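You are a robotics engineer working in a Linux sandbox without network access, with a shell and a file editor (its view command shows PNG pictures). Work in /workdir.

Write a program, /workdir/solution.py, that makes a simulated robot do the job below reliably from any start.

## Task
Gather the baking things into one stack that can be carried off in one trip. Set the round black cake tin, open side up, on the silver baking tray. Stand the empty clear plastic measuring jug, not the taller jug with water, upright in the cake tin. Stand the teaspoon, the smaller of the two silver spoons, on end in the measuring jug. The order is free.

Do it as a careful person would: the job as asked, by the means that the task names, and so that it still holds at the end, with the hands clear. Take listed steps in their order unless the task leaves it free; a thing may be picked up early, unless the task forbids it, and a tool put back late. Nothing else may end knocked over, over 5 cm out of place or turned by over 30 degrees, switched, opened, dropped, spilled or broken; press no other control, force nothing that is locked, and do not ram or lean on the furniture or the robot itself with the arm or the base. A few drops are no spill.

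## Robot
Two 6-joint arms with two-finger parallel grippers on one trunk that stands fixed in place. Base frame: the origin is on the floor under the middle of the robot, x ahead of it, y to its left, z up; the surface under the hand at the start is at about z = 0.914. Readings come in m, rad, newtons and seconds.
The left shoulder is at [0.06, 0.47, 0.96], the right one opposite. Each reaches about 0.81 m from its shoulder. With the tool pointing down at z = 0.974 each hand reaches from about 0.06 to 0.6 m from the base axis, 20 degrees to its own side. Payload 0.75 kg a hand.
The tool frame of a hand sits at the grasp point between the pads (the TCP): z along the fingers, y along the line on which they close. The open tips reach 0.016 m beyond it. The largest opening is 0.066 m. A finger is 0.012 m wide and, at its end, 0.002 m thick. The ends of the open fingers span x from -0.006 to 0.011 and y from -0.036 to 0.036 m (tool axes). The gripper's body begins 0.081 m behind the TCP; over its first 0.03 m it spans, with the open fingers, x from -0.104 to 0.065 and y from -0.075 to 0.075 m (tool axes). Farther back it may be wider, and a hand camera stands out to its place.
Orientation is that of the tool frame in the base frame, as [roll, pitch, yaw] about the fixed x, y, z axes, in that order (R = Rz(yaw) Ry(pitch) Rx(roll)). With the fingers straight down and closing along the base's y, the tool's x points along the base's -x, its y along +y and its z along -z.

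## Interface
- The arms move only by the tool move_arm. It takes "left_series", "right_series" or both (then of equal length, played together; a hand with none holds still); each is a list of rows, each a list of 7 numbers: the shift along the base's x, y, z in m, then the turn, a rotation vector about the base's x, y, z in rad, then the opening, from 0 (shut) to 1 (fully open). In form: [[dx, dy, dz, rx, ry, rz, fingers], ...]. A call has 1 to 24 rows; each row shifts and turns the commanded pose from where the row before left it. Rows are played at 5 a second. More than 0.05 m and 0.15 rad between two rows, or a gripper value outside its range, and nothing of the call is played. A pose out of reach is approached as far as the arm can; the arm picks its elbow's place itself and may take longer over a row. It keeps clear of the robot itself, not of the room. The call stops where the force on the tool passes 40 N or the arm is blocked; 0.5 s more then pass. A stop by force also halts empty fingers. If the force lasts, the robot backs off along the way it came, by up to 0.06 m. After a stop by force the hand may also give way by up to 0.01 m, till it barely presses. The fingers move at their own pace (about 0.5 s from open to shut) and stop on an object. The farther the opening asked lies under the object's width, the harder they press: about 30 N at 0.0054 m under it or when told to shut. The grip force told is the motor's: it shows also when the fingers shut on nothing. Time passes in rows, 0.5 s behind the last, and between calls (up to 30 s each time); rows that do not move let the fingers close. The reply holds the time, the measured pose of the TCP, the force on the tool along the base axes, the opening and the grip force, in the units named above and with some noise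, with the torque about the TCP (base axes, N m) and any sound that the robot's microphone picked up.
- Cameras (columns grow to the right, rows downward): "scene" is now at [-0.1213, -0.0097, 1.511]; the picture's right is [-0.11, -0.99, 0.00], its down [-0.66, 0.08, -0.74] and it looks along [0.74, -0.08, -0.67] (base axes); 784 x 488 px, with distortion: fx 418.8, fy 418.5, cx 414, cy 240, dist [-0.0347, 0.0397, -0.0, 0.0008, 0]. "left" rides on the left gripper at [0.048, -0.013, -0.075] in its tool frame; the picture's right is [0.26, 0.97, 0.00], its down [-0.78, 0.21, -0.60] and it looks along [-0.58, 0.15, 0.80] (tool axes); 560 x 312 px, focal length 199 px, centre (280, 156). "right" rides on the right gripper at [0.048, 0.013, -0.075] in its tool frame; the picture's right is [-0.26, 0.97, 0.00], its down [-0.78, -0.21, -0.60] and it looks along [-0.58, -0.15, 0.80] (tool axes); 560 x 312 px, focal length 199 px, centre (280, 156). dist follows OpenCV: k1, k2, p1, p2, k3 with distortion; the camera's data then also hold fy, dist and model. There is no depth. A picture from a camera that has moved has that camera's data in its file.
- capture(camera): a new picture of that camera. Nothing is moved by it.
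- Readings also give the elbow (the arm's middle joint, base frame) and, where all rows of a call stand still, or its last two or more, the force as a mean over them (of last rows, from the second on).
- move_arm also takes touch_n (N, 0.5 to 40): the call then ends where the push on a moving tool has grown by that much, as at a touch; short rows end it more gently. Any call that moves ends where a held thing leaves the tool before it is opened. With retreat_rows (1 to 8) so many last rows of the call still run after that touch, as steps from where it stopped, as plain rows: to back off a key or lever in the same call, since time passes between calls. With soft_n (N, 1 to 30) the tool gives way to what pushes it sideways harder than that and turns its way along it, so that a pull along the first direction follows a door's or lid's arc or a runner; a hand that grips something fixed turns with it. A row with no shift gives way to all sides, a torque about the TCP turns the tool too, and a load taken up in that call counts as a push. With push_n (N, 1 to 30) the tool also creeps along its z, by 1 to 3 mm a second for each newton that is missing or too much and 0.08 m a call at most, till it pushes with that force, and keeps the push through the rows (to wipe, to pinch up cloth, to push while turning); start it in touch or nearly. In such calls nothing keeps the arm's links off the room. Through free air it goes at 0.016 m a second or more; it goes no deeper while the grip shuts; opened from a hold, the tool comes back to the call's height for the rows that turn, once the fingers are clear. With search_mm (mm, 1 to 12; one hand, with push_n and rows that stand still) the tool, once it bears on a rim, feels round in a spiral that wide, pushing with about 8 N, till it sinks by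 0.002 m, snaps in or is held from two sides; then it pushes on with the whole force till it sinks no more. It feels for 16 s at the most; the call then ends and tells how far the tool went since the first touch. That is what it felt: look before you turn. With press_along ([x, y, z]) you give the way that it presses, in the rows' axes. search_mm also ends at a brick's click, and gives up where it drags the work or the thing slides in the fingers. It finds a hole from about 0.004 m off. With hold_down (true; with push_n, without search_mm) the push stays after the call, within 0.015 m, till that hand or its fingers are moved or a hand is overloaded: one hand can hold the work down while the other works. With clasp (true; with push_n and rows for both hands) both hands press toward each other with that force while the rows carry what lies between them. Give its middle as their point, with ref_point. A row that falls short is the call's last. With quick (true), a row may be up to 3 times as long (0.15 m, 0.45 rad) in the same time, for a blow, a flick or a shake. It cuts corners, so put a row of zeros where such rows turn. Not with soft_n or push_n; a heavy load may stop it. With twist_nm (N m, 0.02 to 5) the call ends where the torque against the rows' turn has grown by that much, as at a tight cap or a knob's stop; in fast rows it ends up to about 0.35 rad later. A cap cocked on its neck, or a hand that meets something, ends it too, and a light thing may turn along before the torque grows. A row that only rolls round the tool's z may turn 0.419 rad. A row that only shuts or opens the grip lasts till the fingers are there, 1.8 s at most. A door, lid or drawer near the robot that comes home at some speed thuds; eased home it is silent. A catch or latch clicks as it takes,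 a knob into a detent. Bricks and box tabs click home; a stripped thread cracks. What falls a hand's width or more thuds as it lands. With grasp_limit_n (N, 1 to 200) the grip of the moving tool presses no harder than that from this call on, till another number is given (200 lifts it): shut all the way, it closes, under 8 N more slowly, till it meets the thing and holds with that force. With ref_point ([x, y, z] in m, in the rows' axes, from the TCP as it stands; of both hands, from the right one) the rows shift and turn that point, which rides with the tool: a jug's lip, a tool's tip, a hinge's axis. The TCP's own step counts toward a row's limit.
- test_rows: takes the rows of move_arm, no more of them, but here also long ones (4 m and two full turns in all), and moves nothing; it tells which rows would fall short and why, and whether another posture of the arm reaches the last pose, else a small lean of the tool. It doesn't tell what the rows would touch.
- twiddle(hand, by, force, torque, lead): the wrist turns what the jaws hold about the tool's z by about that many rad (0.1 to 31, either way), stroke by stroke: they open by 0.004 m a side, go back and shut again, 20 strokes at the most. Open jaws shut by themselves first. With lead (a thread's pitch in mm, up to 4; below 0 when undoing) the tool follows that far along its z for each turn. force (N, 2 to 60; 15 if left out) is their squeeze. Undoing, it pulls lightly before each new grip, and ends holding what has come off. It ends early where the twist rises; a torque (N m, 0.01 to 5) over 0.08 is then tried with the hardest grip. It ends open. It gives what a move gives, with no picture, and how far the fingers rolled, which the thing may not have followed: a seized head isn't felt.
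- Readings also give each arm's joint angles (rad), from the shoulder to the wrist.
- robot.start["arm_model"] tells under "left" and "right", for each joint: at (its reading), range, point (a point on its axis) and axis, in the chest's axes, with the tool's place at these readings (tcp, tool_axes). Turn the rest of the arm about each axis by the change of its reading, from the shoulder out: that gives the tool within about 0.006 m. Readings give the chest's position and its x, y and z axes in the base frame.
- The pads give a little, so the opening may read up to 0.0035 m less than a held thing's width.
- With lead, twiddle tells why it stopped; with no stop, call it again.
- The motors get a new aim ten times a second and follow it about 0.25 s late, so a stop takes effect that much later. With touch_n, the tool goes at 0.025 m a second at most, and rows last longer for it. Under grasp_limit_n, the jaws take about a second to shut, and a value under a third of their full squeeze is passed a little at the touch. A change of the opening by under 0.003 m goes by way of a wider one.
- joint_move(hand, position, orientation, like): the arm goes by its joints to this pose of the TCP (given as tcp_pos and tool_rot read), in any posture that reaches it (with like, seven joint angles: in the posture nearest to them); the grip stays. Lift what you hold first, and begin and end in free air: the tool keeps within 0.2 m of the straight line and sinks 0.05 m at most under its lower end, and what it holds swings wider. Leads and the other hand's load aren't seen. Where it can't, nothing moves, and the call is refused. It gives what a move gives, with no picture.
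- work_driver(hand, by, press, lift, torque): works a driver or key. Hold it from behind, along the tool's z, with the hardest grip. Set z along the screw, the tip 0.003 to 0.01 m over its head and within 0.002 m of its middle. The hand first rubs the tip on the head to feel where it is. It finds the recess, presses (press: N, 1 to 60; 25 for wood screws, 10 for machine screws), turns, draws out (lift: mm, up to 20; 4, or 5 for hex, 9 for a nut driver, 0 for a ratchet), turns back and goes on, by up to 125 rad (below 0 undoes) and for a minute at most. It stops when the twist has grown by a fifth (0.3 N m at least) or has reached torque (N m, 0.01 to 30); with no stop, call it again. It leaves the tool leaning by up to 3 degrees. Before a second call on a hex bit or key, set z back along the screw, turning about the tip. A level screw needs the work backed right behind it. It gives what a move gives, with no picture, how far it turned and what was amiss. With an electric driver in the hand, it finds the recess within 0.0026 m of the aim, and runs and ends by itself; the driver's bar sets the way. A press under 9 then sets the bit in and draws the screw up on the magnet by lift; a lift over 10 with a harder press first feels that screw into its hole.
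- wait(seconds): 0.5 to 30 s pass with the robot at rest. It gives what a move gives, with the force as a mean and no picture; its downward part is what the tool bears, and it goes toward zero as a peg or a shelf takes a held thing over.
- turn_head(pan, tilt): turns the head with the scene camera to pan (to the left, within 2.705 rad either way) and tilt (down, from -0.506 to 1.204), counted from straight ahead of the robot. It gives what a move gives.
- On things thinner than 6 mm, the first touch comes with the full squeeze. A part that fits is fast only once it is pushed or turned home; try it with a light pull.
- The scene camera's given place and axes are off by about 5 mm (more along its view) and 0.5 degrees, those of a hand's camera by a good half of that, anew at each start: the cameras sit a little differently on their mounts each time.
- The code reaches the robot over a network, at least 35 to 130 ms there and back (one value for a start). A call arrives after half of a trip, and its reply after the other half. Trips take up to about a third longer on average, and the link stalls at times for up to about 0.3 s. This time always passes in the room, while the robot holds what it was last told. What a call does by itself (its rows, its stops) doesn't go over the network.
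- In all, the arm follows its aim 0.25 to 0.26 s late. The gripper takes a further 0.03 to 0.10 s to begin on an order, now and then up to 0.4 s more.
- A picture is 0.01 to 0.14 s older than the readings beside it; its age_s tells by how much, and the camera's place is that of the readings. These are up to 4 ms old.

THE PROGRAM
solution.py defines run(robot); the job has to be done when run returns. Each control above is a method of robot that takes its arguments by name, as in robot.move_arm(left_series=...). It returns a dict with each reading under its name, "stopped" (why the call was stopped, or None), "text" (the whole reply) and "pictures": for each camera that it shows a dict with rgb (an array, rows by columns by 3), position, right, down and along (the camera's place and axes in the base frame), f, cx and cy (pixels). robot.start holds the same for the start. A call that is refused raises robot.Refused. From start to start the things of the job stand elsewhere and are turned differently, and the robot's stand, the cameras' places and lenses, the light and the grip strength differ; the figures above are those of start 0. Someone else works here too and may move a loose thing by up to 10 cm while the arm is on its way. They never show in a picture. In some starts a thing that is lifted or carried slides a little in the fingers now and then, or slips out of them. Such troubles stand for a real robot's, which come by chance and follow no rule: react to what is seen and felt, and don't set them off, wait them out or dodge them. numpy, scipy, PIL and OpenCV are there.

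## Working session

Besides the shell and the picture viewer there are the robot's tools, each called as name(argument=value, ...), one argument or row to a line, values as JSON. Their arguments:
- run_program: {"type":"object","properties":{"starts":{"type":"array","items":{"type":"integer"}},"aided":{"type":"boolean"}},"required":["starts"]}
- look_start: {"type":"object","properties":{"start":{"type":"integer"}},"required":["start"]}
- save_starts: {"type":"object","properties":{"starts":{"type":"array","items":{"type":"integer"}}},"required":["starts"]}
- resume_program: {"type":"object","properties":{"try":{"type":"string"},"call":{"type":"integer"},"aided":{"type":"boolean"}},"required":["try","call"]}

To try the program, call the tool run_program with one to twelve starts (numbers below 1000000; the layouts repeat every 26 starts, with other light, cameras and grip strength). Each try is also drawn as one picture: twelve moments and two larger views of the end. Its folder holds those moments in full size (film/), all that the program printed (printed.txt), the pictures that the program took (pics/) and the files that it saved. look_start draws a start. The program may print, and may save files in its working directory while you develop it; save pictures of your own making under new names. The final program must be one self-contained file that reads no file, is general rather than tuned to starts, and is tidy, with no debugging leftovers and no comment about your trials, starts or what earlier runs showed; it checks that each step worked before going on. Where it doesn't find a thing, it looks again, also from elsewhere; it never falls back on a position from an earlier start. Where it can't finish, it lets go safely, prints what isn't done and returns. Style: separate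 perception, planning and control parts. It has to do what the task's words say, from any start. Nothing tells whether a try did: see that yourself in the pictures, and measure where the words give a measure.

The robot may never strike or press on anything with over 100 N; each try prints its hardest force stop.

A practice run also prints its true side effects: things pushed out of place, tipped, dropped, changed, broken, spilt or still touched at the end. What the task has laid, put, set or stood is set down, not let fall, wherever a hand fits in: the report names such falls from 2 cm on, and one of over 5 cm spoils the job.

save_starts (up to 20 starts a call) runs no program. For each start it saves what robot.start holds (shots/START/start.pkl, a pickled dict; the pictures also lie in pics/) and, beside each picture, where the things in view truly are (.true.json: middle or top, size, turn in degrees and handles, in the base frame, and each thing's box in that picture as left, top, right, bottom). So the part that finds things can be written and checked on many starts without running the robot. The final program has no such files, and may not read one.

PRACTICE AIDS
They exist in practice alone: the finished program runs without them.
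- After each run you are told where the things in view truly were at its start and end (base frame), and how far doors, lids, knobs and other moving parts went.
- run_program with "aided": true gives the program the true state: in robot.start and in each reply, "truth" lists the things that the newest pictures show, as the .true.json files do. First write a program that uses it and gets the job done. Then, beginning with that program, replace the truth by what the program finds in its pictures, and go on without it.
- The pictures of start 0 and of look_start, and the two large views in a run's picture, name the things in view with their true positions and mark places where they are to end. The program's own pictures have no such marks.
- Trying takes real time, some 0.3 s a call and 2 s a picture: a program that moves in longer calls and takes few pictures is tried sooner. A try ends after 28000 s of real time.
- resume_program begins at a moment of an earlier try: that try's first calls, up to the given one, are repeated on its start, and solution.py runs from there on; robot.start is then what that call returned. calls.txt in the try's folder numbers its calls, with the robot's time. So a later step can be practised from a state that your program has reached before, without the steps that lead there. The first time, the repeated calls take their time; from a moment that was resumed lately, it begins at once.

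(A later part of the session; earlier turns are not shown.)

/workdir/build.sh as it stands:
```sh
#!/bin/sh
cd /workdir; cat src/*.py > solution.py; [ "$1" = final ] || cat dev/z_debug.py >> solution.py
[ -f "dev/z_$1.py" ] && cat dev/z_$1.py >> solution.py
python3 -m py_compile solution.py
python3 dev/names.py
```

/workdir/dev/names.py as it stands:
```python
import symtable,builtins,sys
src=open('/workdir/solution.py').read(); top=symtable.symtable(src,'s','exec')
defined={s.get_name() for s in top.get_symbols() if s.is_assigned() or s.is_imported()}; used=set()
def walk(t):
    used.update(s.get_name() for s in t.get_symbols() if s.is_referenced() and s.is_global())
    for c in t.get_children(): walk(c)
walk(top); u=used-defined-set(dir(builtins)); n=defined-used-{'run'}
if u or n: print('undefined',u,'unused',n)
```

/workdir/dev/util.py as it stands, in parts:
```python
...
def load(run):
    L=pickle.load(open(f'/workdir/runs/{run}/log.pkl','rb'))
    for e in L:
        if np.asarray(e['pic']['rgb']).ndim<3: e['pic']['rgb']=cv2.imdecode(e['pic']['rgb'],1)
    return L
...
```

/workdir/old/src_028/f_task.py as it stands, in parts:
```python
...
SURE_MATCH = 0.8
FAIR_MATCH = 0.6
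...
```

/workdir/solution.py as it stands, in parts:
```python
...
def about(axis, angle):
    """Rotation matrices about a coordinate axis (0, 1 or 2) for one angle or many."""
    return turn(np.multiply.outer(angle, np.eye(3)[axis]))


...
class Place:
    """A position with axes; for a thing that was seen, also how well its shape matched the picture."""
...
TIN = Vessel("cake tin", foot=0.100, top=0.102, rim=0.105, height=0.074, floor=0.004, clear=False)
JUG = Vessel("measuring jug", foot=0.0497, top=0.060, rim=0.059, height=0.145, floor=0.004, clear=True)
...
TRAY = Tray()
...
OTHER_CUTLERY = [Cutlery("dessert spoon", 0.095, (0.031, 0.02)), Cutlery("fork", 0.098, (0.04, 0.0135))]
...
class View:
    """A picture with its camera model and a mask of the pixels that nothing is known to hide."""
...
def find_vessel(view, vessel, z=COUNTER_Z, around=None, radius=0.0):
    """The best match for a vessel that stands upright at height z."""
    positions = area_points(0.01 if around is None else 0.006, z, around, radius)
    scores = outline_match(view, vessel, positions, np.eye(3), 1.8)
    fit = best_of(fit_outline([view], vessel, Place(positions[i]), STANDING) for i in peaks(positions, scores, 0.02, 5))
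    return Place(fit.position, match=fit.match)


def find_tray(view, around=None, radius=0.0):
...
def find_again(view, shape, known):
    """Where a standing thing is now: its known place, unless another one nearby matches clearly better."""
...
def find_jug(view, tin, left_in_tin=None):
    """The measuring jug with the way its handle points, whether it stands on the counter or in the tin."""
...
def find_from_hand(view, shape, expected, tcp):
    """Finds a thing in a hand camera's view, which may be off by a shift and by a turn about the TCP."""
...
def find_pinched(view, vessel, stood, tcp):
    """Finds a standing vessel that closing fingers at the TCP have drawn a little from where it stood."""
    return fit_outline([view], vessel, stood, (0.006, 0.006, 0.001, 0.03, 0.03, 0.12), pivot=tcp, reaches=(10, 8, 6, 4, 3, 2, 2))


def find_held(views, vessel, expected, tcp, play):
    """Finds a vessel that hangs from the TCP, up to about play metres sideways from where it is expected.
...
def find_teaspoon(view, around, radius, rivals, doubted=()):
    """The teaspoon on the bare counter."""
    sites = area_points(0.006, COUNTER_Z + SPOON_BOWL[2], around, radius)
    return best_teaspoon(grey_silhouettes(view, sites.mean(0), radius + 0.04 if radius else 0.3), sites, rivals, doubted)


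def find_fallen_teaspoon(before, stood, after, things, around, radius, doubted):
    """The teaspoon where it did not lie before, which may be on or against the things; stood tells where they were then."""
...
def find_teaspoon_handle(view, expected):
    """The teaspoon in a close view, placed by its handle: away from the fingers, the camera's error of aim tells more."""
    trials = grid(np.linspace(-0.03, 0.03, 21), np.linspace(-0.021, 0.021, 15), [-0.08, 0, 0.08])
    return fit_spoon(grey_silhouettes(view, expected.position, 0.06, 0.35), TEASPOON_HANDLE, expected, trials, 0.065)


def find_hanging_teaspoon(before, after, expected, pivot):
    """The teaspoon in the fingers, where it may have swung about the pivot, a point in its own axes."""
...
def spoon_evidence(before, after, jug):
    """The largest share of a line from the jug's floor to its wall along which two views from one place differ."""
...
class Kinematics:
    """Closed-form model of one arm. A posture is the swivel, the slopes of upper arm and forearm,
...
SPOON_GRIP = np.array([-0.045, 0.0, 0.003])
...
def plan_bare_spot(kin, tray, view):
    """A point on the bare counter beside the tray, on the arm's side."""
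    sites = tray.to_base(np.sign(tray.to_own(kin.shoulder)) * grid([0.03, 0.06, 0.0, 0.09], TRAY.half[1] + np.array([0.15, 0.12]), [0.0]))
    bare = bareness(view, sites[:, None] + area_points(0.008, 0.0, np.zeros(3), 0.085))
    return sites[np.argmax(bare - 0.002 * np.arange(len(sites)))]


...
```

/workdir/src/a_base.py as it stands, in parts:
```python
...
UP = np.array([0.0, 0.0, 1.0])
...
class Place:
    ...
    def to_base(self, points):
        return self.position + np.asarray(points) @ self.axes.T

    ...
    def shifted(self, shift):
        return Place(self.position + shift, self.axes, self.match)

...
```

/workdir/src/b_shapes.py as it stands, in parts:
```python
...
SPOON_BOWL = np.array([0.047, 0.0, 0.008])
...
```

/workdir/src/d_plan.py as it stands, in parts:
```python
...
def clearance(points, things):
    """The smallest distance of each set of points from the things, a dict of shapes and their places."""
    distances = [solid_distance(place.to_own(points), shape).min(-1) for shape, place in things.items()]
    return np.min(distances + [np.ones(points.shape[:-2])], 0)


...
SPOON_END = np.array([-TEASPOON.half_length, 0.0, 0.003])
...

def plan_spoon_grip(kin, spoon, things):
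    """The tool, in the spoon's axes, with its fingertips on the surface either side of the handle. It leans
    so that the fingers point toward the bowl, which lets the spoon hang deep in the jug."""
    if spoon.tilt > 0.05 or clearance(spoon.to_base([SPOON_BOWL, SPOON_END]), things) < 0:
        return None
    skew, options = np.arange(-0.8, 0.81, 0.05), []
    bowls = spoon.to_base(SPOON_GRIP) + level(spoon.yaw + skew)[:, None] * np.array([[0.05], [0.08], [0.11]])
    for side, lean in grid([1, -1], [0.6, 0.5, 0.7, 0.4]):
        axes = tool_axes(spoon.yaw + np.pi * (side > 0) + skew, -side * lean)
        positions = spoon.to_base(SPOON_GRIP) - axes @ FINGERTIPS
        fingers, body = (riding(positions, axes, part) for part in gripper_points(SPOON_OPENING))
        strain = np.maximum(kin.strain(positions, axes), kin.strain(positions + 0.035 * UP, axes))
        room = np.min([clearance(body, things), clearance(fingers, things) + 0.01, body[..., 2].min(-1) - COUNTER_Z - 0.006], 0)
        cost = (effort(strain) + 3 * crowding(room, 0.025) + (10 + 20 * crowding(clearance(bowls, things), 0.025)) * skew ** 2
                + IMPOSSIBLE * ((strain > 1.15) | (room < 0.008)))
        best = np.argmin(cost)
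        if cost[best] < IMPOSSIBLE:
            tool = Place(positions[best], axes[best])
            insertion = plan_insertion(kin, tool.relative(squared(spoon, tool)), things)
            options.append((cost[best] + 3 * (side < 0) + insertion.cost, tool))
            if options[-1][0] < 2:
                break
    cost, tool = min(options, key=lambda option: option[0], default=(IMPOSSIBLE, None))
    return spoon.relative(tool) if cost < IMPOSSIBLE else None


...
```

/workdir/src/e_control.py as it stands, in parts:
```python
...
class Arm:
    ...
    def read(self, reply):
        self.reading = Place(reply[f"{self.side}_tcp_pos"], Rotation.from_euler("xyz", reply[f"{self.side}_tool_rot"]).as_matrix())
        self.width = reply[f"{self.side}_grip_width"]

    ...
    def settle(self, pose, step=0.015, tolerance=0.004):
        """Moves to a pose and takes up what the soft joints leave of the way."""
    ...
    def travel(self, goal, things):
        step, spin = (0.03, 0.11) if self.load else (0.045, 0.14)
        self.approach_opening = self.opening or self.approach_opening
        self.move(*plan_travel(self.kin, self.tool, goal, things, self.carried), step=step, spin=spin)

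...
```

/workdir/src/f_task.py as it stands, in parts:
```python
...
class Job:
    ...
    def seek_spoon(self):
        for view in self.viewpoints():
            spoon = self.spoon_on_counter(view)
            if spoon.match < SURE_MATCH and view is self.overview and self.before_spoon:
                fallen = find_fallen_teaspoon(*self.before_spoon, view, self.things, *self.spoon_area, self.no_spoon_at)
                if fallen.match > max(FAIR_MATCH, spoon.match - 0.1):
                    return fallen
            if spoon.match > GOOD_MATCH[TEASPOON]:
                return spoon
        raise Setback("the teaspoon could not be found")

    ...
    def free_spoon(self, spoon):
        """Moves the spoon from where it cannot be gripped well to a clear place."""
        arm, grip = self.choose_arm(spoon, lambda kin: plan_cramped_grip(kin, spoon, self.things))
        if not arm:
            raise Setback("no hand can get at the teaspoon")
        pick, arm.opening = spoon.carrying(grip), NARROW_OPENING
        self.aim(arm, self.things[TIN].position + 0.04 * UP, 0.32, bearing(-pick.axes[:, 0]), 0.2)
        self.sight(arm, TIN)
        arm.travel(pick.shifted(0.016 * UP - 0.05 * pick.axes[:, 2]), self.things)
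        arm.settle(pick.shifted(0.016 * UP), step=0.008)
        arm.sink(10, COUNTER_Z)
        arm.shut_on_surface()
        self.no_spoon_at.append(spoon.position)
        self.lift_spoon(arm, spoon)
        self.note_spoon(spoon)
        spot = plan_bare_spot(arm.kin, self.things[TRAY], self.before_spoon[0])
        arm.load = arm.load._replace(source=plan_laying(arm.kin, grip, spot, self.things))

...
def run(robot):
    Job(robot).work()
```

```bash
cd /workdir; grep "find_teaspoon \|find_fallen\|SETBACK\|force on\|plan_spoon\|plan_cr\|plan_lay\|left the tool\|rise/move.*spoon\|set_opening.*spoon" runs/031_start254/out.txt | sed 's/the force on the tool passed.*stop)//; s/; the commanded.*//' | cut -c1-170; for r in 031_start248 029_start239; do grep -B3 "SETBACK the teasp" runs/$r/out.txt | grep -v "= plan\|SETB" | cut -c1-170; done
```

```text
  = find_teaspoon  <342,314,914 y-3 t0 m0.95>
  = plan_spoon_grip  <-55,0,16 y0 t146 m0.00>
  = find_teaspoon  <334,321,914 y1 t0 m0.93>
74 133.5 l rise/move 282,332,956 off -4,5,-33 Fz -12.3 w 8.5  spoon[335,327,922 y-1 t13 f910]
75 134.7 l travel/move 282,331,958 off 0,0,0 Fz 5.3 w 0.0 row 1 (left hand): the held thing left the tool spoon[335,327,921 y-1 t13 f911]
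SETBACK the teaspoon is not in the fingers
  = find_teaspoon  <336,320,914 y1 t0 m0.93>
  = plan_spoon_grip  <-55,0,16 y0 t146 m0.00>
  = find_teaspoon  <328,328,914 y5 t0 m0.92>
99 184.7 l rise/move 275,336,955 off -1,1,-32 Fz -11.7 w 1.1  spoon[334,328,949 y-7 t79 f929]
101 191.2 l travel/move 384,224,1105 off 0,0,0 Fz 3.8 w 0.0 row 1 (left hand): the held thing left the tool spoon[466,154,930 y106 t12 f909]
SETBACK the teaspoon is not in the fingers
  = find_teaspoon  <473,152,914 y115 t0 m0.83>
  = plan_spoon_grip  None
  = plan_spoon_grip  None
  = plan_cramped_grip  <-20,0,18 y180 t169 m0.00>
111 220.2 l settle/move 488,152,954 off 0,0,0 Fz 0.4 w 30.2 row 4 (left hand):  spoon[471,148,930 y106 t11 f909]
SETBACK stopped in row 4 (left hand): 
  = find_teaspoon  <468,157,914 y115 t0 m0.86>
  = plan_spoon_grip  None
  = plan_spoon_grip  None
  = plan_cramped_grip  <-20,0,18 y180 t169 m0.00>
SETBACK the teaspoon was not gripped
127 257.3 l rise/move 470,163,972 off 0,-2,-7 Fz -8.6 w 29.9  spoon[444,155,930 y104 t17 f907]
  = find_teaspoon  <450,152,914 y114 t0 m0.79>
  = find_fallen_teaspoon  <440,148,925 y106 t9 m0.68>
  = plan_spoon_grip  None
  = plan_spoon_grip  None
  = plan_cramped_grip  <-20,0,18 y180 t169 m0.00>
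135 283.8 l settle/move 467,154,954 off 0,0,0 Fz 2.3 w 29.8 row 4 (left hand):  spoon[449,151,930 y105 t12 f909] jb[372,-37,926]
SETBACK stopped in row 4 (left hand): 
  = find_teaspoon  <447,160,914 y113 t0 m0.80>
  = plan_spoon_grip  None
  = plan_spoon_grip  None
  = plan_cramped_grip  <-20,0,18 y-180 t169 m0.00>
143 309.6 l settle/move 460,161,954 off 0,0,0 Fz 2.9 w 30.0 row 3 (left hand):  jug[386,-31,994 y27 t0 f922] spoon[445,159,930 y104 t21 f906]
SETBACK stopped in row 3 (left hand): 
  = find_teaspoon  <449,155,914 y114 t0 m0.82>
  = plan_spoon_grip  None
  = plan_spoon_grip  None
  = plan_cramped_grip  <-20,0,18 y180 t169 m0.00>
151 335.2 l settle/move 466,158,953 off 0,0,0 Fz 2.5 w 29.6 row 4 (left hand):  tin[398,-33,955 y65 t0 f918] spoon[446,156,930 y104 t21 f906]
SETBACK stopped in row 4 (left hand): 
  = find_teaspoon  <441,154,914 y111 t0 m0.80>
  = find_fallen_teaspoon  <431,152,925 y101 t9 m0.83>
  = plan_spoon_grip  None
  = plan_spoon_grip  None
  = plan_cramped_grip  <-22,0,19 y180 t177 m0.00>
168 378.9 l rise/move 436,155,956 off -1,0,-30 Fz -8.3 w 2.9  spoon[433,162,953 y102 t22 f931]
169 380.1 l rise/move 439,154,974 off 0,1,-35 Fz -7.5 w 2.9  spoon[435,161,971 y103 t22 f948]
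  = plan_laying  <325,238,914 y-30 t0 m0.00>
175 394.7 l let_go/set_opening 310,276,932 off 5,6,-18 Fz 11.3 w 28.5  spoon[319,268,921 y-32 t1 f914]
176 396.5 l rise/move 306,272,992 off 0,2,-31 Fz -8.8 w 29.7  spoon[319,268,921 y-32 t0 f914]
  = find_teaspoon  <320,260,914 y-31 t0 m0.93>
  = plan_spoon_grip  <-55,0,16 y0 t146 m0.00>
  = find_teaspoon  <313,267,914 y-27 t0 m0.92>
196 438.1 l rise/move 268,301,956 off -2,2,-50 Fz -11.0 w 7.5  spoon[316,269,951 y-30 t9 f940]
204 457.4 l let_go/set_opening 380,-47,1052 off 0,0,-44 Fz 5.6 w 19.6  jug[382,-30,994 y29 t0 f922] spoon[377,-60,990 y116 t69 f923] jb[369,-37,926]
  = find_teaspoon  <135,-44,914 y-94 t0 m0.46>
70 127.8 l shut_on_surface/press_down 345,332,928 off -3,5,-14 Fz 10.8 w 9.1  spoon[393,345,921 y20 t0 f914]
71 129.3 l shut_on_surface/press_down 346,332,929 off -2,5,-14 Fz 10.4 w 7.8  spoon[393,344,921 y20 t0 f914]
72 131.1 l rise/move 344,332,960 off -4,5,-27 Fz -9.7 w 0.0  spoon[387,343,921 y22 t18 f909]
73 132.1 l settle/move 344,332,960 off 0,0,0 Fz -3.1 w 0.0 row 2 (left hand): the held thing left the tool spoon[387,342,921 y22 t18 f910]
--
100 193.0 l insert_spoon/move 427,33,1222 off 1,0,-22 Fz -10.4 w 7.1  spoon[427,23,1174 y-130 t92 f1103]
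101 195.6 l settle/move 438,12,1107 off 1,0,-16 Fz 6.1 w 1.2  spoon[433,5,1057 y163 t100 f986]
102 197.8 l insert_spoon/move 444,6,1063 off 0,0,0 Fz 1.0 w 0.0 row 9 (left hand): the held thing left the tool spoon[441,-6,990 y150 t103 f921]
78 136.1 l shut_on_surface/press_down 336,316,928 off -2,2,-16 Fz 12.6 w 9.9  spoon[336,368,921 y93 t13 f911]
79 137.6 l shut_on_surface/press_down 335,315,928 off -3,2,-16 Fz 10.5 w 8.1  spoon[336,368,921 y92 t12 f911]
80 139.3 l rise/move 334,317,958 off -3,3,-30 Fz -8.5 w 0.0  spoon[355,367,921 y77 t18 f910]
81 140.1 l settle/move 335,316,959 off 0,0,0 Fz 1.0 w 0.0 row 1 (left hand): the held thing left the tool 
--
110 197.3 l travel/move 344,318,1039 off 0,0,0 Fz 3.5 w 0.0 row 8 (left hand): the held thing left the tool spoon[349,354,921 y70 t5 f913]
```

```bash
cd /workdir && grep "PIC.*survey" runs/031_start254/out.txt | cut -c1-60; OMP_NUM_THREADS=1 python3 - <<'E'
import re,subprocess
t=open('runs/031_start254/out.txt').read(); I=re.findall(r'PIC (\d+) scene next_step/survey',t)
print(subprocess.run(['python3','-m','dev.t20']+[f'031_start254:{I[3]}:{k}' for k in I[4:10]],capture_output=True,text=True).stdout)
E
```

```text
4 PIC 0 scene next_step/survey/scene 
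28 PIC 8 scene next_step/survey/scene 
55 PIC 19 scene next_step/survey/scene 
80 PIC 24 scene next_step/survey/scene 
105 PIC 29 scene next_step/survey/scene 
113 PIC 31 scene next_step/survey/scene 
130 PIC 33 scene next_step/survey/scene 
137 PIC 35 scene next_step/survey/scene 
145 PIC 37 scene next_step/survey/scene 
153 PIC 39 scene next_step/survey/scene 
178 PIC 41 scene next_step/survey/scene 
208 PIC 48 scene next_step/survey/scene 
031_start254:29 m0.85 e [-6.  6.  2.] dy -1 t 9/12 1.3s
031_start254:31 m0.82 e [-6.  5.  2.] dy 0 t 9/11 1.2s
031_start254:33 m0.68 e [-5.  6.  2.] dy 2 t 9/17 1.2s
031_start254:35 m0.81 e [-4.  5.  2.] dy -2 t 9/20 1.2s
031_start254:37 m0.72 e [-4.  6.  2.] dy 2 t 9/16 1.5s
031_start254:39 m0.83 e [-7.  5.  2.] dy -2 t 9/21 1.2s
```

View /workdir/dev/v.png

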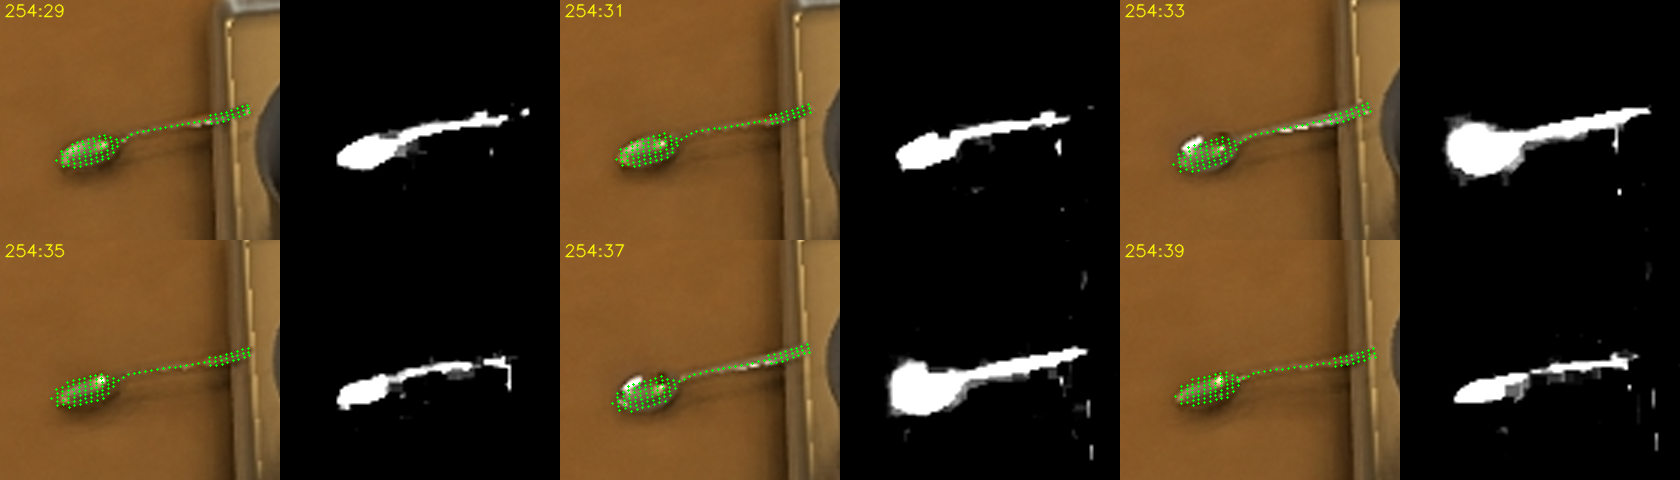

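```bash
cd /workdir && python3 - <<'E'
from dev.ed import *
sub('d_plan.py','''def plan_spoon_grip(''','''def lies_clear(spoon, things):
    return spoon.tilt < 0.05 and clearance(spoon.to_base([SPOON_BOWL, SPOON_END]), things) > 0


def plan_spoon_grip(''')
sub('d_plan.py','''    if spoon.tilt > 0.05 or clearance(spoon.to_base([SPOON_BOWL, SPOON_END]), things) < 0:
''','''    if not lies_clear(spoon, things):
''')
sub('f_task.py','''            if spoon.match < SURE_MATCH and view is self.overview and self.before_spoon:''','''            trust = spoon.match * lies_clear(spoon, self.things)
            if trust < SURE_MATCH and view is self.overview and self.before_spoon:''')
sub('f_task.py','max(FAIR_MATCH, spoon.match - 0.1)','max(FAIR_MATCH, trust - 0.1)')
sub('f_task.py','''        arm.travel(pick.shifted(0.016 * UP - 0.05 * pick.axes[:, 2]), self.things)
        arm.settle(pick.shifted(0.016 * UP), step=0.008)
''','''        arm.travel(pick.shifted(0.016 * UP - 0.05 * pick.axes[:, 2]), self.things)
        arm.settle(pick.shifted(0.024 * UP), step=0.008)
''')
E
./build.sh
```

```text
undefined set() unused {'sys'}
```

run_program(
  starts=[260,261,262,264,265,266,267,268,269,270,271,272],
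  aided=true,
)

```text
start 260: the program ran to its end; ended at 153 s after 83 calls; force stops 0; side effects: none; picture: runs/032_start260/film.png
truly, at the start (base frame, m): cake tin middle [0.423, -0.349, 0.951], turned 146.0 degrees; baking tray middle [0.45, 0.0, 0.923], turned 0.0 degrees; measuring jug middle [0.586, 0.253, 0.986], turned 174.0 degrees; teaspoon middle [0.304, 0.337, 0.921], turned -96.0 degrees; measuring jug top [0.601, 0.252, 0.918], turned 174.0 degrees
truly, at the end (base frame, m): cake tin middle [0.424, 0.002, 0.955], turned 145.0 degrees; baking tray middle [0.45, 0.0, 0.923], turned 0.0 degrees; measuring jug middle [0.431, 0.005, 0.994], turned -149.0 degrees; teaspoon middle [0.462, -0.011, 0.992], turned 119.0 degrees; measuring jug top [0.444, 0.012, 0.926], turned -149.0 degrees; dinner plate middle [0.43, 0.645, 0.933], turned -73.0 degrees; dinner plate middle [0.43, 0.645, 0.926], turned -90.0 degrees
The stack is complete.

start 261: the program ran to its end; ended at 149 s after 80 calls; force stops 0; side effects: none; picture: runs/032_start261/film.png
truly, at the start (base frame, m): cake tin middle [0.547, -0.231, 0.951], turned 123.0 degrees; baking tray middle [0.496, 0.077, 0.923], turned -179.0 degrees; measuring jug middle [0.481, 0.349, 0.986], turned -24.0 degrees; teaspoon middle [0.292, 0.365, 0.921], turned 28.0 degrees; measuring jug top [0.468, 0.355, 0.918], turned -24.0 degrees
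truly, at the end (base frame, m): cake tin middle [0.465, 0.079, 0.955], turned 122.0 degrees; baking tray middle [0.496, 0.077, 0.923], turned -179.0 degrees; measuring jug middle [0.458, 0.079, 0.994], turned -19.0 degrees; teaspoon middle [0.464, 0.063, 0.992], turned 137.0 degrees; measuring jug top [0.444, 0.084, 0.926], turned -19.0 degrees; dinner plate middle [0.43, 0.745, 0.933], turned -73.0 degrees; dinner plate middle [0.43, 0.745, 0.926], turned -90.0 degrees
The stack is complete.

start 262: the program ran to its end; ended at 160 s after 92 calls; force stops 1, the hardest at 40 N; side effects: none; picture: runs/032_start262/film.png
truly, at the start (base frame, m): cake tin middle [0.413, -0.307, 0.951], turned -86.0 degrees; baking tray middle [0.477, 0.056, 0.923], turned 5.0 degrees; measuring jug middle [0.556, 0.367, 0.986], turned -75.0 degrees; teaspoon middle [0.377, 0.424, 0.921], turned 143.0 degrees; measuring jug top [0.552, 0.381, 0.918], turned -75.0 degrees
truly, at the end (base frame, m): cake tin middle [0.442, 0.055, 0.955], turned -95.0 degrees; baking tray middle [0.477, 0.056, 0.923], turned 5.0 degrees; measuring jug middle [0.444, 0.064, 0.994], turned -93.0 degrees; teaspoon middle [0.467, 0.061, 0.991], turned 111.0 degrees; measuring jug top [0.445, 0.078, 0.926], turned -93.0 degrees; dinner plate middle [0.43, 0.745, 0.933], turned -73.0 degrees; dinner plate middle [0.43, 0.745, 0.926], turned -90.0 degrees
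Looking again: stopped in row 7 (right hand): the force on the tool passed its limit at 40 N (the readings are from after the stop); the commanded pose is now the measured one.
The stack is complete.

start 264: the program ran to its end; ended at 149 s after 85 calls; force stops 0; side effects: none; picture: runs/032_start264/film.png
truly, at the start (base frame, m): cake tin middle [0.437, -0.299, 0.951], turned -148.0 degrees; baking tray middle [0.479, 0.065, 0.923], turned 177.0 degrees; measuring jug middle [0.652, 0.338, 0.986], turned 18.0 degrees; teaspoon middle [0.366, 0.328, 0.921], turned -44.0 degrees; measuring jug top [0.638, 0.333, 0.918], turned 18.0 degrees
truly, at the end (base frame, m): cake tin middle [0.436, 0.069, 0.955], turned -158.0 degrees; baking tray middle [0.479, 0.065, 0.923], turned 177.0 degrees; measuring jug middle [0.431, 0.069, 0.994], turned 20.0 degrees; teaspoon middle [0.435, 0.053, 0.988], turned 122.0 degrees; dinner plate middle [0.43, 0.695, 0.933], turned -73.0 degrees; dinner plate middle [0.43, 0.695, 0.926], turned -90.0 degrees
The stack is complete.

start 265: the program ran to its end; ended at 148 s after 80 calls; force stops 0; side effects: none; picture: runs/032_start265/film.png
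truly, at the start (base frame, m): cake tin middle [0.548, -0.268, 0.951], turned 118.0 degrees; baking tray middle [0.515, 0.06, 0.923], turned -176.0 degrees; measuring jug middle [0.593, 0.427, 0.986], turned -12.0 degrees; teaspoon middle [0.33, 0.366, 0.921], turned 108.0 degrees; measuring jug top [0.579, 0.43, 0.918], turned -12.0 degrees
truly, at the end (base frame, m): cake tin middle [0.472, 0.06, 0.955], turned 117.0 degrees; baking tray middle [0.515, 0.06, 0.923], turned -175.0 degrees; measuring jug middle [0.461, 0.065, 0.994], turned -15.0 degrees; teaspoon middle [0.461, 0.042, 0.992], turned 133.0 degrees; measuring jug top [0.447, 0.068, 0.926], turned -15.0 degrees; dinner plate middle [0.48, 0.695, 0.933], turned -73.0 degrees; dinner plate middle [0.48, 0.695, 0.926], turned -90.0 degrees
The stack is complete.

start 266: the program ran to its end; ended at 154 s after 82 calls; force stops 0; side effects: none; picture: runs/032_start266/film.png
truly, at the start (base frame, m): cake tin middle [0.533, -0.281, 0.951], turned 159.0 degrees; baking tray middle [0.5, 0.05, 0.923], turned 0.0 degrees; measuring jug middle [0.602, 0.267, 0.986], turned -179.0 degrees; teaspoon middle [0.338, 0.225, 0.921], turned -3.0 degrees; measuring jug top [0.617, 0.267, 0.918], turned -179.0 degrees
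truly, at the end (base frame, m): cake tin middle [0.46, 0.05, 0.955], turned 143.0 degrees; baking tray middle [0.5, 0.05, 0.923], turned 0.0 degrees; measuring jug middle [0.472, 0.051, 0.994], turned -168.0 degrees; teaspoon middle [0.504, 0.034, 0.991], turned 126.0 degrees; measuring jug top [0.486, 0.054, 0.926], turned -168.0 degrees; dinner plate middle [0.48, 0.695, 0.933], turned -73.0 degrees; dinner plate middle [0.48, 0.695, 0.926], turned -90.0 degrees
The stack is complete.

start 267: the program ran to its end; ended at 150 s after 82 calls; force stops 0; side effects: none; picture: runs/032_start267/film.png
truly, at the start (base frame, m): cake tin middle [0.485, -0.319, 0.951], turned 15.0 degrees; baking tray middle [0.504, 0.018, 0.923], turned -3.0 degrees; measuring jug middle [0.604, 0.311, 0.986], turned -77.0 degrees; teaspoon middle [0.328, 0.325, 0.921], turned 178.0 degrees; measuring jug top [0.601, 0.325, 0.918], turned -77.0 degrees
truly, at the end (base frame, m): cake tin middle [0.448, 0.022, 0.955], turned 16.0 degrees; baking tray middle [0.504, 0.018, 0.923], turned -3.0 degrees; measuring jug middle [0.449, 0.028, 0.994], turned -96.0 degrees; teaspoon middle [0.471, 0.022, 0.992], turned 136.0 degrees; dinner plate middle [0.43, 0.695, 0.933], turned -73.0 degrees; dinner plate middle [0.43, 0.695, 0.926], turned -90.0 degrees
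The stack is complete.

start 268: the program ran to its end; ended at 156 s after 84 calls; force stops 1, the hardest at 40 N; side effects: none; picture: runs/032_start268/film.png
truly, at the start (base frame, m): cake tin middle [0.56, -0.288, 0.951], turned -17.0 degrees; baking tray middle [0.55, 0.05, 0.923], turned 0.0 degrees; measuring jug middle [0.626, 0.387, 0.986], turned -155.0 degrees; teaspoon middle [0.395, 0.311, 0.921], turned -63.0 degrees
truly, at the end (base frame, m): cake tin middle [0.488, 0.058, 0.955], turned -32.0 degrees; baking tray middle [0.55, 0.05, 0.923], turned 0.0 degrees; measuring jug middle [0.497, 0.068, 0.994], turned -146.0 degrees; teaspoon middle [0.529, 0.065, 0.989], turned 129.0 degrees; measuring jug top [0.509, 0.076, 0.926], turned -146.0 degrees; dinner plate middle [0.53, 0.695, 0.933], turned -73.0 degrees; dinner plate middle [0.53, 0.695, 0.926], turned -90.0 degrees
The stack is complete.

start 269: the program ran to its end; ended at 146 s after 80 calls; force stops 0; side effects: none; picture: runs/032_start269/film.png
truly, at the start (base frame, m): cake tin middle [0.507, -0.325, 0.951], turned -72.0 degrees; baking tray middle [0.5, 0.05, 0.923], turned 0.0 degrees; measuring jug middle [0.544, 0.345, 0.986], turned -143.0 degrees; teaspoon middle [0.36, 0.363, 0.921], turned 57.0 degrees
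truly, at the end (base frame, m): cake tin middle [0.455, 0.052, 0.955], turned -75.0 degrees; baking tray middle [0.5, 0.05, 0.923], turned 0.0 degrees; measuring jug middle [0.464, 0.057, 0.994], turned -152.0 degrees; teaspoon middle [0.493, 0.045, 0.99], turned 138.0 degrees; measuring jug top [0.477, 0.064, 0.926], turned -152.0 degrees; dinner plate middle [0.48, 0.695, 0.933], turned -73.0 degrees; dinner plate middle [0.48, 0.695, 0.926], turned -90.0 degrees
The stack is complete.

start 270: the program ran to its end; ended at 150 s after 84 calls; force stops 0; side effects: none; picture: runs/032_start270/film.png
truly, at the start (base frame, m): cake tin middle [0.346, -0.209, 0.951], turned -151.0 degrees; baking tray middle [0.41, 0.097, 0.923], turned 1.0 degrees; measuring jug middle [0.528, 0.331, 0.986], turned 180.0 degrees; teaspoon middle [0.348, 0.384, 0.921], turned -160.0 degrees; measuring jug top [0.543, 0.331, 0.918], turned 180.0 degrees
truly, at the end (base frame, m): cake tin middle [0.377, 0.099, 0.955], turned -162.0 degrees; baking tray middle [0.41, 0.097, 0.923], turned 1.0 degrees; measuring jug middle [0.387, 0.102, 0.994], turned -170.0 degrees; teaspoon middle [0.42, 0.091, 0.989], turned 145.0 degrees; measuring jug top [0.402, 0.104, 0.926], turned -170.0 degrees; dinner plate middle [0.43, 0.745, 0.933], turned -73.0 degrees; dinner plate middle [0.43, 0.745, 0.926], turned -90.0 degrees
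The stack is complete.

start 271: the program ran to its end; ended at 181 s after 101 calls; force stops 0; side effects: none; picture: runs/032_start271/film.png
truly, at the start (base frame, m): cake tin middle [0.575, -0.274, 0.951], turned 60.0 degrees; baking tray middle [0.5, 0.05, 0.923], turned 0.0 degrees; measuring jug middle [0.509, 0.365, 0.986], turned -146.0 degrees; teaspoon middle [0.314, 0.281, 0.921], turned -112.0 degrees; measuring jug top [0.521, 0.373, 0.918], turned -146.0 degrees
truly, at the end (base frame, m): cake tin middle [0.445, 0.053, 0.955], turned 48.0 degrees; baking tray middle [0.5, 0.05, 0.923], turned 0.0 degrees; measuring jug middle [0.454, 0.057, 0.994], turned -156.0 degrees; teaspoon middle [0.446, 0.045, 0.992], turned 41.0 degrees; measuring jug top [0.467, 0.063, 0.926], turned -156.0 degrees; dinner plate middle [0.48, 0.695, 0.933], turned -73.0 degrees; dinner plate middle [0.48, 0.695, 0.926], turned -90.0 degrees
Looking again: the teaspoon is not in the fingers.
Looking again: the teaspoon is not in the fingers.
The stack is complete.

start 272: the program ran to its end; ended at 151 s after 83 calls; force stops 0; side effects: none; picture: runs/032_start272/film.png
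truly, at the start (base frame, m): cake tin middle [0.511, -0.199, 0.951], turned 167.0 degrees; baking tray middle [0.485, 0.089, 0.923], turned 0.0 degrees; measuring jug middle [0.493, 0.441, 0.986], turned -174.0 degrees; teaspoon middle [0.332, 0.351, 0.921], turned 105.0 degrees; measuring jug top [0.508, 0.443, 0.918], turned -174.0 degrees
truly, at the end (base frame, m): cake tin middle [0.445, 0.091, 0.955], turned 153.0 degrees; baking tray middle [0.485, 0.089, 0.923], turned 0.0 degrees; measuring jug middle [0.455, 0.095, 0.994], turned -162.0 degrees; teaspoon middle [0.473, 0.075, 0.99], turned 127.0 degrees; measuring jug top [0.469, 0.1, 0.926], turned -162.0 degrees; dinner plate middle [0.43, 0.745, 0.933], turned -73.0 degrees; dinner plate middle [0.43, 0.745, 0.926], turned -90.0 degrees
The stack is complete.
```

```bash
cd /workdir; for s in 262 268; do grep -B7 -A4 "^[0-9].*force on the tool" runs/032_start$s/out.txt | sed 's/the force on the tool passed.*stop)/FORCE/; s/; the commanded.*//' | cut -c1-170; echo; done; python3 -m dev.rep 031 032 | grep -v "^    " | sed 's/ | sp z[^|]*//g; s/sp z[^|]*| //g' | cut -c1-230
```

```text
  = plan_transfer cake tin <23,-98,46 y-171 t157 m0.00> 451,54,918 -0.175
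5 13.8 r travel/move 327,-321,1116 off -1,0,3 Fz 8.9 w 66.1  
6 PIC 1 right sight/hand_view/look 
  = find_from_hand cake tin <412,-301,914 y0 t0 m0.87>
7 15.7 r travel/move 420,-403,1037 off 0,1,1 Fz 7.3 w 66.1  tin[418,-303,952 y-86 t0 f914]
8 PIC 2 scene pinch/check_unmoved/scene tin[426,-297,952 y-86 t0 f914]
  = find_again cake tin <421,-307,914 y0 t0 m0.97>
9 18.1 r settle/move 440,-399,1006 off 0,0,0 Fz -3.4 w 66.1 row 7 (right hand): FORCE tin[468,-269,952 y-83 t0 f914]
SETBACK stopped in row 7 (right hand): FORCE
10 18.8 r let_go/set_opening 440,-399,1006 off 0,0,0 Fz -2.7 w 66.1  tin[468,-269,951 y-83 t0 f914]
11 20.8 r rise/move 423,-403,1069 off 1,1,-11 Fz -9.9 w 66.1  tin[467,-269,951 y-83 t0 f914]
12 23.2 r travel/move 245,-597,1219 off 5,-2,-2 Fz -9.8 w 66.1  

18 PIC 6 scene transfer/set_down/scene tin[476,52,1067 y-30 t13 f1008]
  = find_again baking tray <561,53,914 y0 t0 m0.97>
  = find_held cake tin <498,62,1029 y-11 t13 m0.95>
19 32.7 r set_down/move 485,-48,980 off -5,-3,-14 Fz -12.0 w 4.4  tin[481,53,976 y-31 t1 f936]
20 PIC 7 scene transfer/set_down/scene tin[482,53,976 y-31 t1 f936]
  = find_again baking tray <561,53,914 y0 t0 m0.97>
  = find_held cake tin <499,57,933 y-11 t3 m0.86>
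21 35.4 r set_down/move 488,-48,970 off 0,0,0 Fz -11.0 w 4.4 row 3 (right hand): FORCE tin[483,53,963 y-30 t5 f914]
22 36.4 r set_down/move 490,-47,971 off 1,0,0 Fz -2.9 w 4.4  tin[486,54,964 y-31 t4 f916]
23 37.8 r sink/press_down 490,-45,963 off 1,2,-8 Fz 8.5 w 4.3  tin[487,57,957 y-31 t1 f917]
24 39.4 r sink/press_down 490,-44,961 off 2,3,-10 Fz 8.3 w 4.3  tin[488,58,956 y-31 t0 f918]
25 40.8 r sink/press_down 490,-44,960 off 1,3,-10 Fz 12.1 w 4.2  tin[488,58,956 y-32 t0 f918]

031_start248 tin push 1,-1 t0 e -2,13,5 w4.3 | fall 3 t1 F14 | jug push -8,-9 t1 e -11,0,-2 w9.7 | fall 1 t0 F4| sp z928 F10 w7.4
031_start249 tin push 19,-14 t2 e 6,-11,-3 w2.6 | fall 0 t0 F11 | jug push -1,2 t2 e 0,-9,1 w8.7 | fall 1 t1 F5| spoon fall 20 t78>71 at 16,-1 jug t0 moved 0
031_start250 tin push -9,2 t0 e -15,6,2 w3.1 | tin push -11,5 t0 e -18,8,1 w4.4 | fall 1 t0 F7 | jug push 9,2 t1 e 0,-8,5 w4.5 | fall 1 t1 F14| spoon fall 14 t74>68 at 15,-5 jug t0 moved 0
031_start251 tin push -5,-4 t0 e -3,7,-5 w4.3 | fall 3 t2 F2 | jug push -2,-9 t2 e 8,0,4 w4.6 | fall 0 t0 F11| spoon fall 14 t78>70 at 17,-5 jug t0 moved 0
031_start252 tin push 8,3 t0 e -9,-1,5 w3.0 | fall 1 t0 F3 | jug push 3,-1 t1 e -16,-2,0 w4.4 | fall 1 t0 F9| spoon fall 10 t74>67 at 13,-5 jug t0 moved 0
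031_start253 tin push 10,-13 t2 e 1,3,4 w3.9 | fall 3 t2 F7 | jug push 11,-9 t7 e -8,0,2 w3.6 | fall 1 t1 F8| spoon fall 10 t74>67 at 13,8 jug t0 moved 2
031_start254 tin push 0,-1 t0 e -4,15,-7 w3.8 | fall 2 t1 F-2 | jug push -4,-8 t1 e -3,16,1 w9.2 | fall 5 t5 F8| spoon fall 7 t79>69 at 13,-6 jug t0 moved 4
031_start255 tin push 13,-5 t2 e -4,-2,1 w2.9 | fall 1 t1 F6 | jug push -2,-2 t2 e -11,-8,4 w9.7 | fall 1 t1 F-4| spoon fall 3 t79>70 at 14,-1 jug t0 moved 2
031_start256 tin push -5,11 t0 e -5,15,-10 w3.0 | fall 1 t0 F9 | jug push -10,1 t2 e -1,2,1 w8.6 | fall 2 t3 F12| spoon fall 3 t100>101 at 19,-4 jug t0 moved 1
031_start257 tin push 4,-14 t0 e 18,-12,-7 w2.6 | fall 2 t1 F5 | jug push -2,1 t4 e 8,4,4 w7.9 | fall 2 t2 F12| spoon fall 16 t80>68 at 10,-2 jug t0 moved 1
031_start258 tin push -9,2 t0 e 1,13,-9 w2.2 | fall 1 t0 F3 | jug push -12,-10 t1 e -2,-2,0 w9.3 | fall 1 t1 F7| spoon fall 14 t77>69 at 14,4 jug t0 moved 2
031_start259 tin push -6,2 t0 e -6,0,-8 w4.5 | fall 3 t1 F5 | jug push 0,6 t3 e -5,-3,6 w7.3 | fall 1 t1 F6| spoon fall 4 t82>74 at 18,11 jug t0 moved 1
032_start260 tin push 4,-6 t1 e -1,3,2 w2.9 | fall 2 t1 F4 | jug push -1,0 t1 e -1,1,5 w7.9 | fall 1 t0 F7| spoon fall 6 t79>72 at 21,0 jug t0 moved 0
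032_start261 tin push -10,-7 t0 e 3,0,-8 w5.8 | fall 2 t1 F-1 | jug push 6,-1 t3 e 4,6,-2 w2.5 | fall 0 t0 F8| spoon fall 12 t79>72 at 21,-1 jug t0 moved 0
032_start262 tin push 6,-1 t1 e -8,7,0 w3.3 | fall 3 t1 F6 | jug push -1,6 t1 e -7,3,8 w3.1 | fall 1 t1 F14| spoon fall 24 t82>71 at 15,11 jug t0 moved 0
032_start264 tin push -3,-1 t0 e -4,-1,-4 w3.5 | fall 1 t1 F3 | jug push 1,1 t2 e -1,-8,11 w5.1 | fall 2 t1 F10| spoon fall 10 t74>64 at 10,7 jug t0 moved 1
032_start265 tin push -8,4 t0 e -4,2,-1 w5.1 | fall 2 t1 F7 | jug push 7,-9 t4 e -5,-6,3 w3.3 | fall 1 t0 F-1| spoon fall 6 t81>72 at 18,-10 jug t0 moved 5
032_start266 tin push 1,-11 t0 e 0,0,7 w4.6 | fall 1 t1 F4 | jug push -1,1 t1 e 4,10,4 w4.4 | fall 1 t1 F6| spoon fall 22 t79>70 at 16,0 jug t0 moved 0
032_start267 tin push -4,4 t0 e -13,4,2 w3.6 | fall 1 t0 F6 | jug push 9,7 t3 e 3,-9,0 w3.1 | fall 2 t2 F16| spoon fall 5 t80>72 at 20,1 jug t0 moved 0
032_start268 tin push 4,-4 t1 e -21,2,-2 w5.2 | fall 1 t0 F12 | jug push 1,0 t5 e -12,1,6 w5.5 | fall 1 t1 F5| spoon fall 9 t79>67 at 12,8 jug t0 moved 5
032_start269 tin push 8,-8 t1 e 1,1,3 w2.9 | fall 1 t0 F12 | jug push 8,-8 t3 e 2,-5,5 w2.8 | fall 1 t1 F7| spoon fall 8 t77>68 at 16,-3 jug t0 moved 0
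032_start270 tin push 12,-11 t1 e 10,-12,-1 w3.1 | fall 1 t0 F6 | jug push 0,-2 t0 e 5,-13,7 w2.4 | fall 1 t2 F11| spoon fall 9 t80>67 at 8,3 jug t0 moved 1
032_start271 tin push 7,-5 t1 e -5,-7,-3 w4.0 | fall 1 t0 F6 | jug push 8,-15 t4 e -4,-15,2 w2.9 | fall 0 t0 F10| sp z928 F10 w7.2
032_start272 tin push 4,-5 t0 e 3,1,2 w3.7 | fall 4 t2 F3 | jug push 1,-6 t0 e -1,-9,7 w3.5 | fall 1 t0 F11| spoon fall 4 t73>68 at -17,11 jug t0 moved 0
```

```bash
cd /workdir && for r in 029_start243 032_start271; do grep -B2 "SETBACK the teasp" runs/$r/out.txt | grep -v "= plan\|SETB" | cut -c1-170; done; ./build.sh final; awk 'length>120' solution.py | wc -l; awk 'length>130' solution.py | wc -l; awk 'length>140' solution.py | wc -l; python3 -c "import black" ; python3 -c "import pyflakes"; python3 -c "import autopep8"; cat > dev/t29.py <<'E'
"""finders on useless pictures"""
from dev.t18 import *
import traceback,warnings
warnings.simplefilter('error')
L=load('029_start243'); st=pickle.load(open(sorted(glob.glob('shots/*/start.pkl'))[0],'rb')); kin=Kinematics(st,'left')
tin=Place([.45,.05,.918]); tray=Place([.5,.05,.914]); jug=Place([.45,.05,.922]); th={TRAY:tray,TIN:tin,JUG:jug}; sp=Place([.35,.3,.914])
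for name in ('black','masked','away','noise'):
  for i in (0,1):
    p=dict(L[i]['pic'])
    if name=='black': p['rgb']=p['rgb']*0
    if name=='noise': p['rgb']=np.random.randint(0,255,p['rgb'].shape)
    v=View(p)
    if name=='masked': v.usable*=0
    if name=='away': v.axes=about(1,-2.5)@v.axes
    for f in ("find_vessel(v,TIN)","find_tray(v)","find_again(v,TIN,tin)","find_jug(v,tin)","find_from_hand(v,TIN,tin,tin.position+[.1,0,.2])","find_pinched(v,TIN,tin,tin.position+[.1,0,.05])",
              "find_held([v],TIN,tin,tin.position+[.1,0,.05],.01)","find_teaspoon(v,sp.position,.05,OTHER_CUTLERY)","find_teaspoon(v,None,0,OTHER_CUTLERY)","find_fallen_teaspoon(v,th,v,th,sp.position,.3,())","find_teaspoon_handle(v,sp)",
              "find_hanging_teaspoon(v,v,sp,SPOON_GRIP)","spoon_evidence(v,v,jug)","plan_bare_spot(kin,tray,v)"):
        import time; t=time.time()
        try:
            r=eval(f)
            if getattr(r,'match',0)>.3 or time.time()-t>8: print(name,i,f,getattr(r,'match',0),round(time.time()-t))
        except Exception as e: print(name,i,f,traceback.format_exc()[-200:])
E
OMP_NUM_THREADS=1 timeout 550 python3 -m dev.t29
```

```text
73 138.5 l travel/move 378,313,1123 off 0,0,0 Fz 5.4 w 0.0 row 17 (left hand): the held thing left the tool spoon[355,296,921 y-27 t0 f914]
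72 125.1 l travel/move 334,330,959 off 0,0,0 Fz 4.1 w 0.0 row 1 (left hand): the held thing left the tool spoon[311,287,921 y-112 t18 f910]
--
97 174.7 l insert_spoon/move 467,74,1217 off 0,0,0 Fz 11.0 w 0.2 row 12 (left hand): the held thing left the tool heard:thud spoon[446,45,992 y41 t95 f921]
56
20
0
away 0 find_teaspoon(v,sp.position,.05,OTHER_CUTLERY) 0.0 12
away 0 find_teaspoon(v,None,0,OTHER_CUTLERY) 5.401514121463541e-08 12
away 0 find_teaspoon_handle(v,sp) 2.493116653886481e-37 9
noise 0 find_teaspoon(v,None,0,OTHER_CUTLERY) 0.31241659542040046 3Traceback (most recent call last):
  File "<string>", line 1, in <module>
    import black
ModuleNotFoundError: No module named 'black'
Traceback (most recent call last):
  File "<string>", line 1, in <module>
    import pyflakes
ModuleNotFoundError: No module named 'pyflakes'
Traceback (most recent call last):
  File "<string>", line 1, in <module>
    import autopep8
ModuleNotFoundError: No module named 'autopep8'
Exception ignored in: <_io.FileIO name='/workdir/runs/029_start243/log.pkl' mode='rb' closefd=True>
Traceback (most recent call last):
  File "/workdir/dev/util.py", line 23, in load
    L=pickle.load(open(f'/workdir/runs/{run}/log.pkl','rb'))
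ResourceWarning: unclosed file <_io.BufferedReader name='/workdir/runs/029_start243/log.pkl'>
Exception ignored in: <_io.FileIO name='shots/0/start.pkl' mode='rb' closefd=True>
Traceback (most recent call last):
  File "/workdir/dev/t29.py", line 5, in <module>
    L=load('029_start243'); st=pickle.load(open(sorted(glob.glob('shots/*/start.pkl'))[0],'rb')); kin=Kinematics(st,'left')
ResourceWarning: unclosed file <_io.BufferedReader name='shots/0/start.pkl'>
```

```bash
cd /workdir && cp -r src old/src_032 && awk 'length>120 {print FILENAME":"FNR":"length}' src/*.py | tr '\n' ' '
```

```text
src/b_shapes.py:96:134 src/b_shapes.py:99:134 src/b_shapes.py:132:132 src/b_shapes.py:134:127 src/c_percep.py:49:124 src/c_percep.py:146:129 src/c_percep.py:174:127 src/c_percep.py:188:136 src/c_percep.py:189:128 src/c_percep.py:225:122 src/c_percep.py:231:129 src/c_percep.py:245:121 src/c_percep.py:264:136 src/c_percep.py:280:126 src/c_percep.py:284:126 src/c_percep.py:319:126 src/c_percep.py:342:121 src/c_percep.py:343:136 src/c_percep.py:350:126 src/c_percep.py:353:126 src/c_percep.py:397:139 src/c_percep.py:409:138 src/c_percep.py:410:122 src/c_percep.py:416:121 src/c_percep.py:420:124 src/c_percep.py:429:122 src/c_percep.py:449:126 src/c_percep.py:459:131 src/d_plan.py:17:122 src/d_plan.py:117:123 src/d_plan.py:125:131 src/d_plan.py:169:121 src/d_plan.py:185:124 src/d_plan.py:201:139 src/d_plan.py:202:124 src/d_plan.py:271:131 src/d_plan.py:294:124 src/d_plan.py:336:128 src/d_plan.py:337:126 src/d_plan.py:355:138 src/d_plan.py:364:124 src/d_plan.py:376:138 src/d_plan.py:393:126 src/d_plan.py:396:134 src/e_control.py:17:131 src/e_control.py:81:139 src/e_control.py:101:129 src/f_task.py:68:123 src/f_task.py:92:131 src/f_task.py:94:128 src/f_task.py:98:132 src/f_task.py:159:135 src/f_task.py:182:123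 src/f_task.py:282:122 src/f_task.py:312:126 src/f_task.py:355:125 
```

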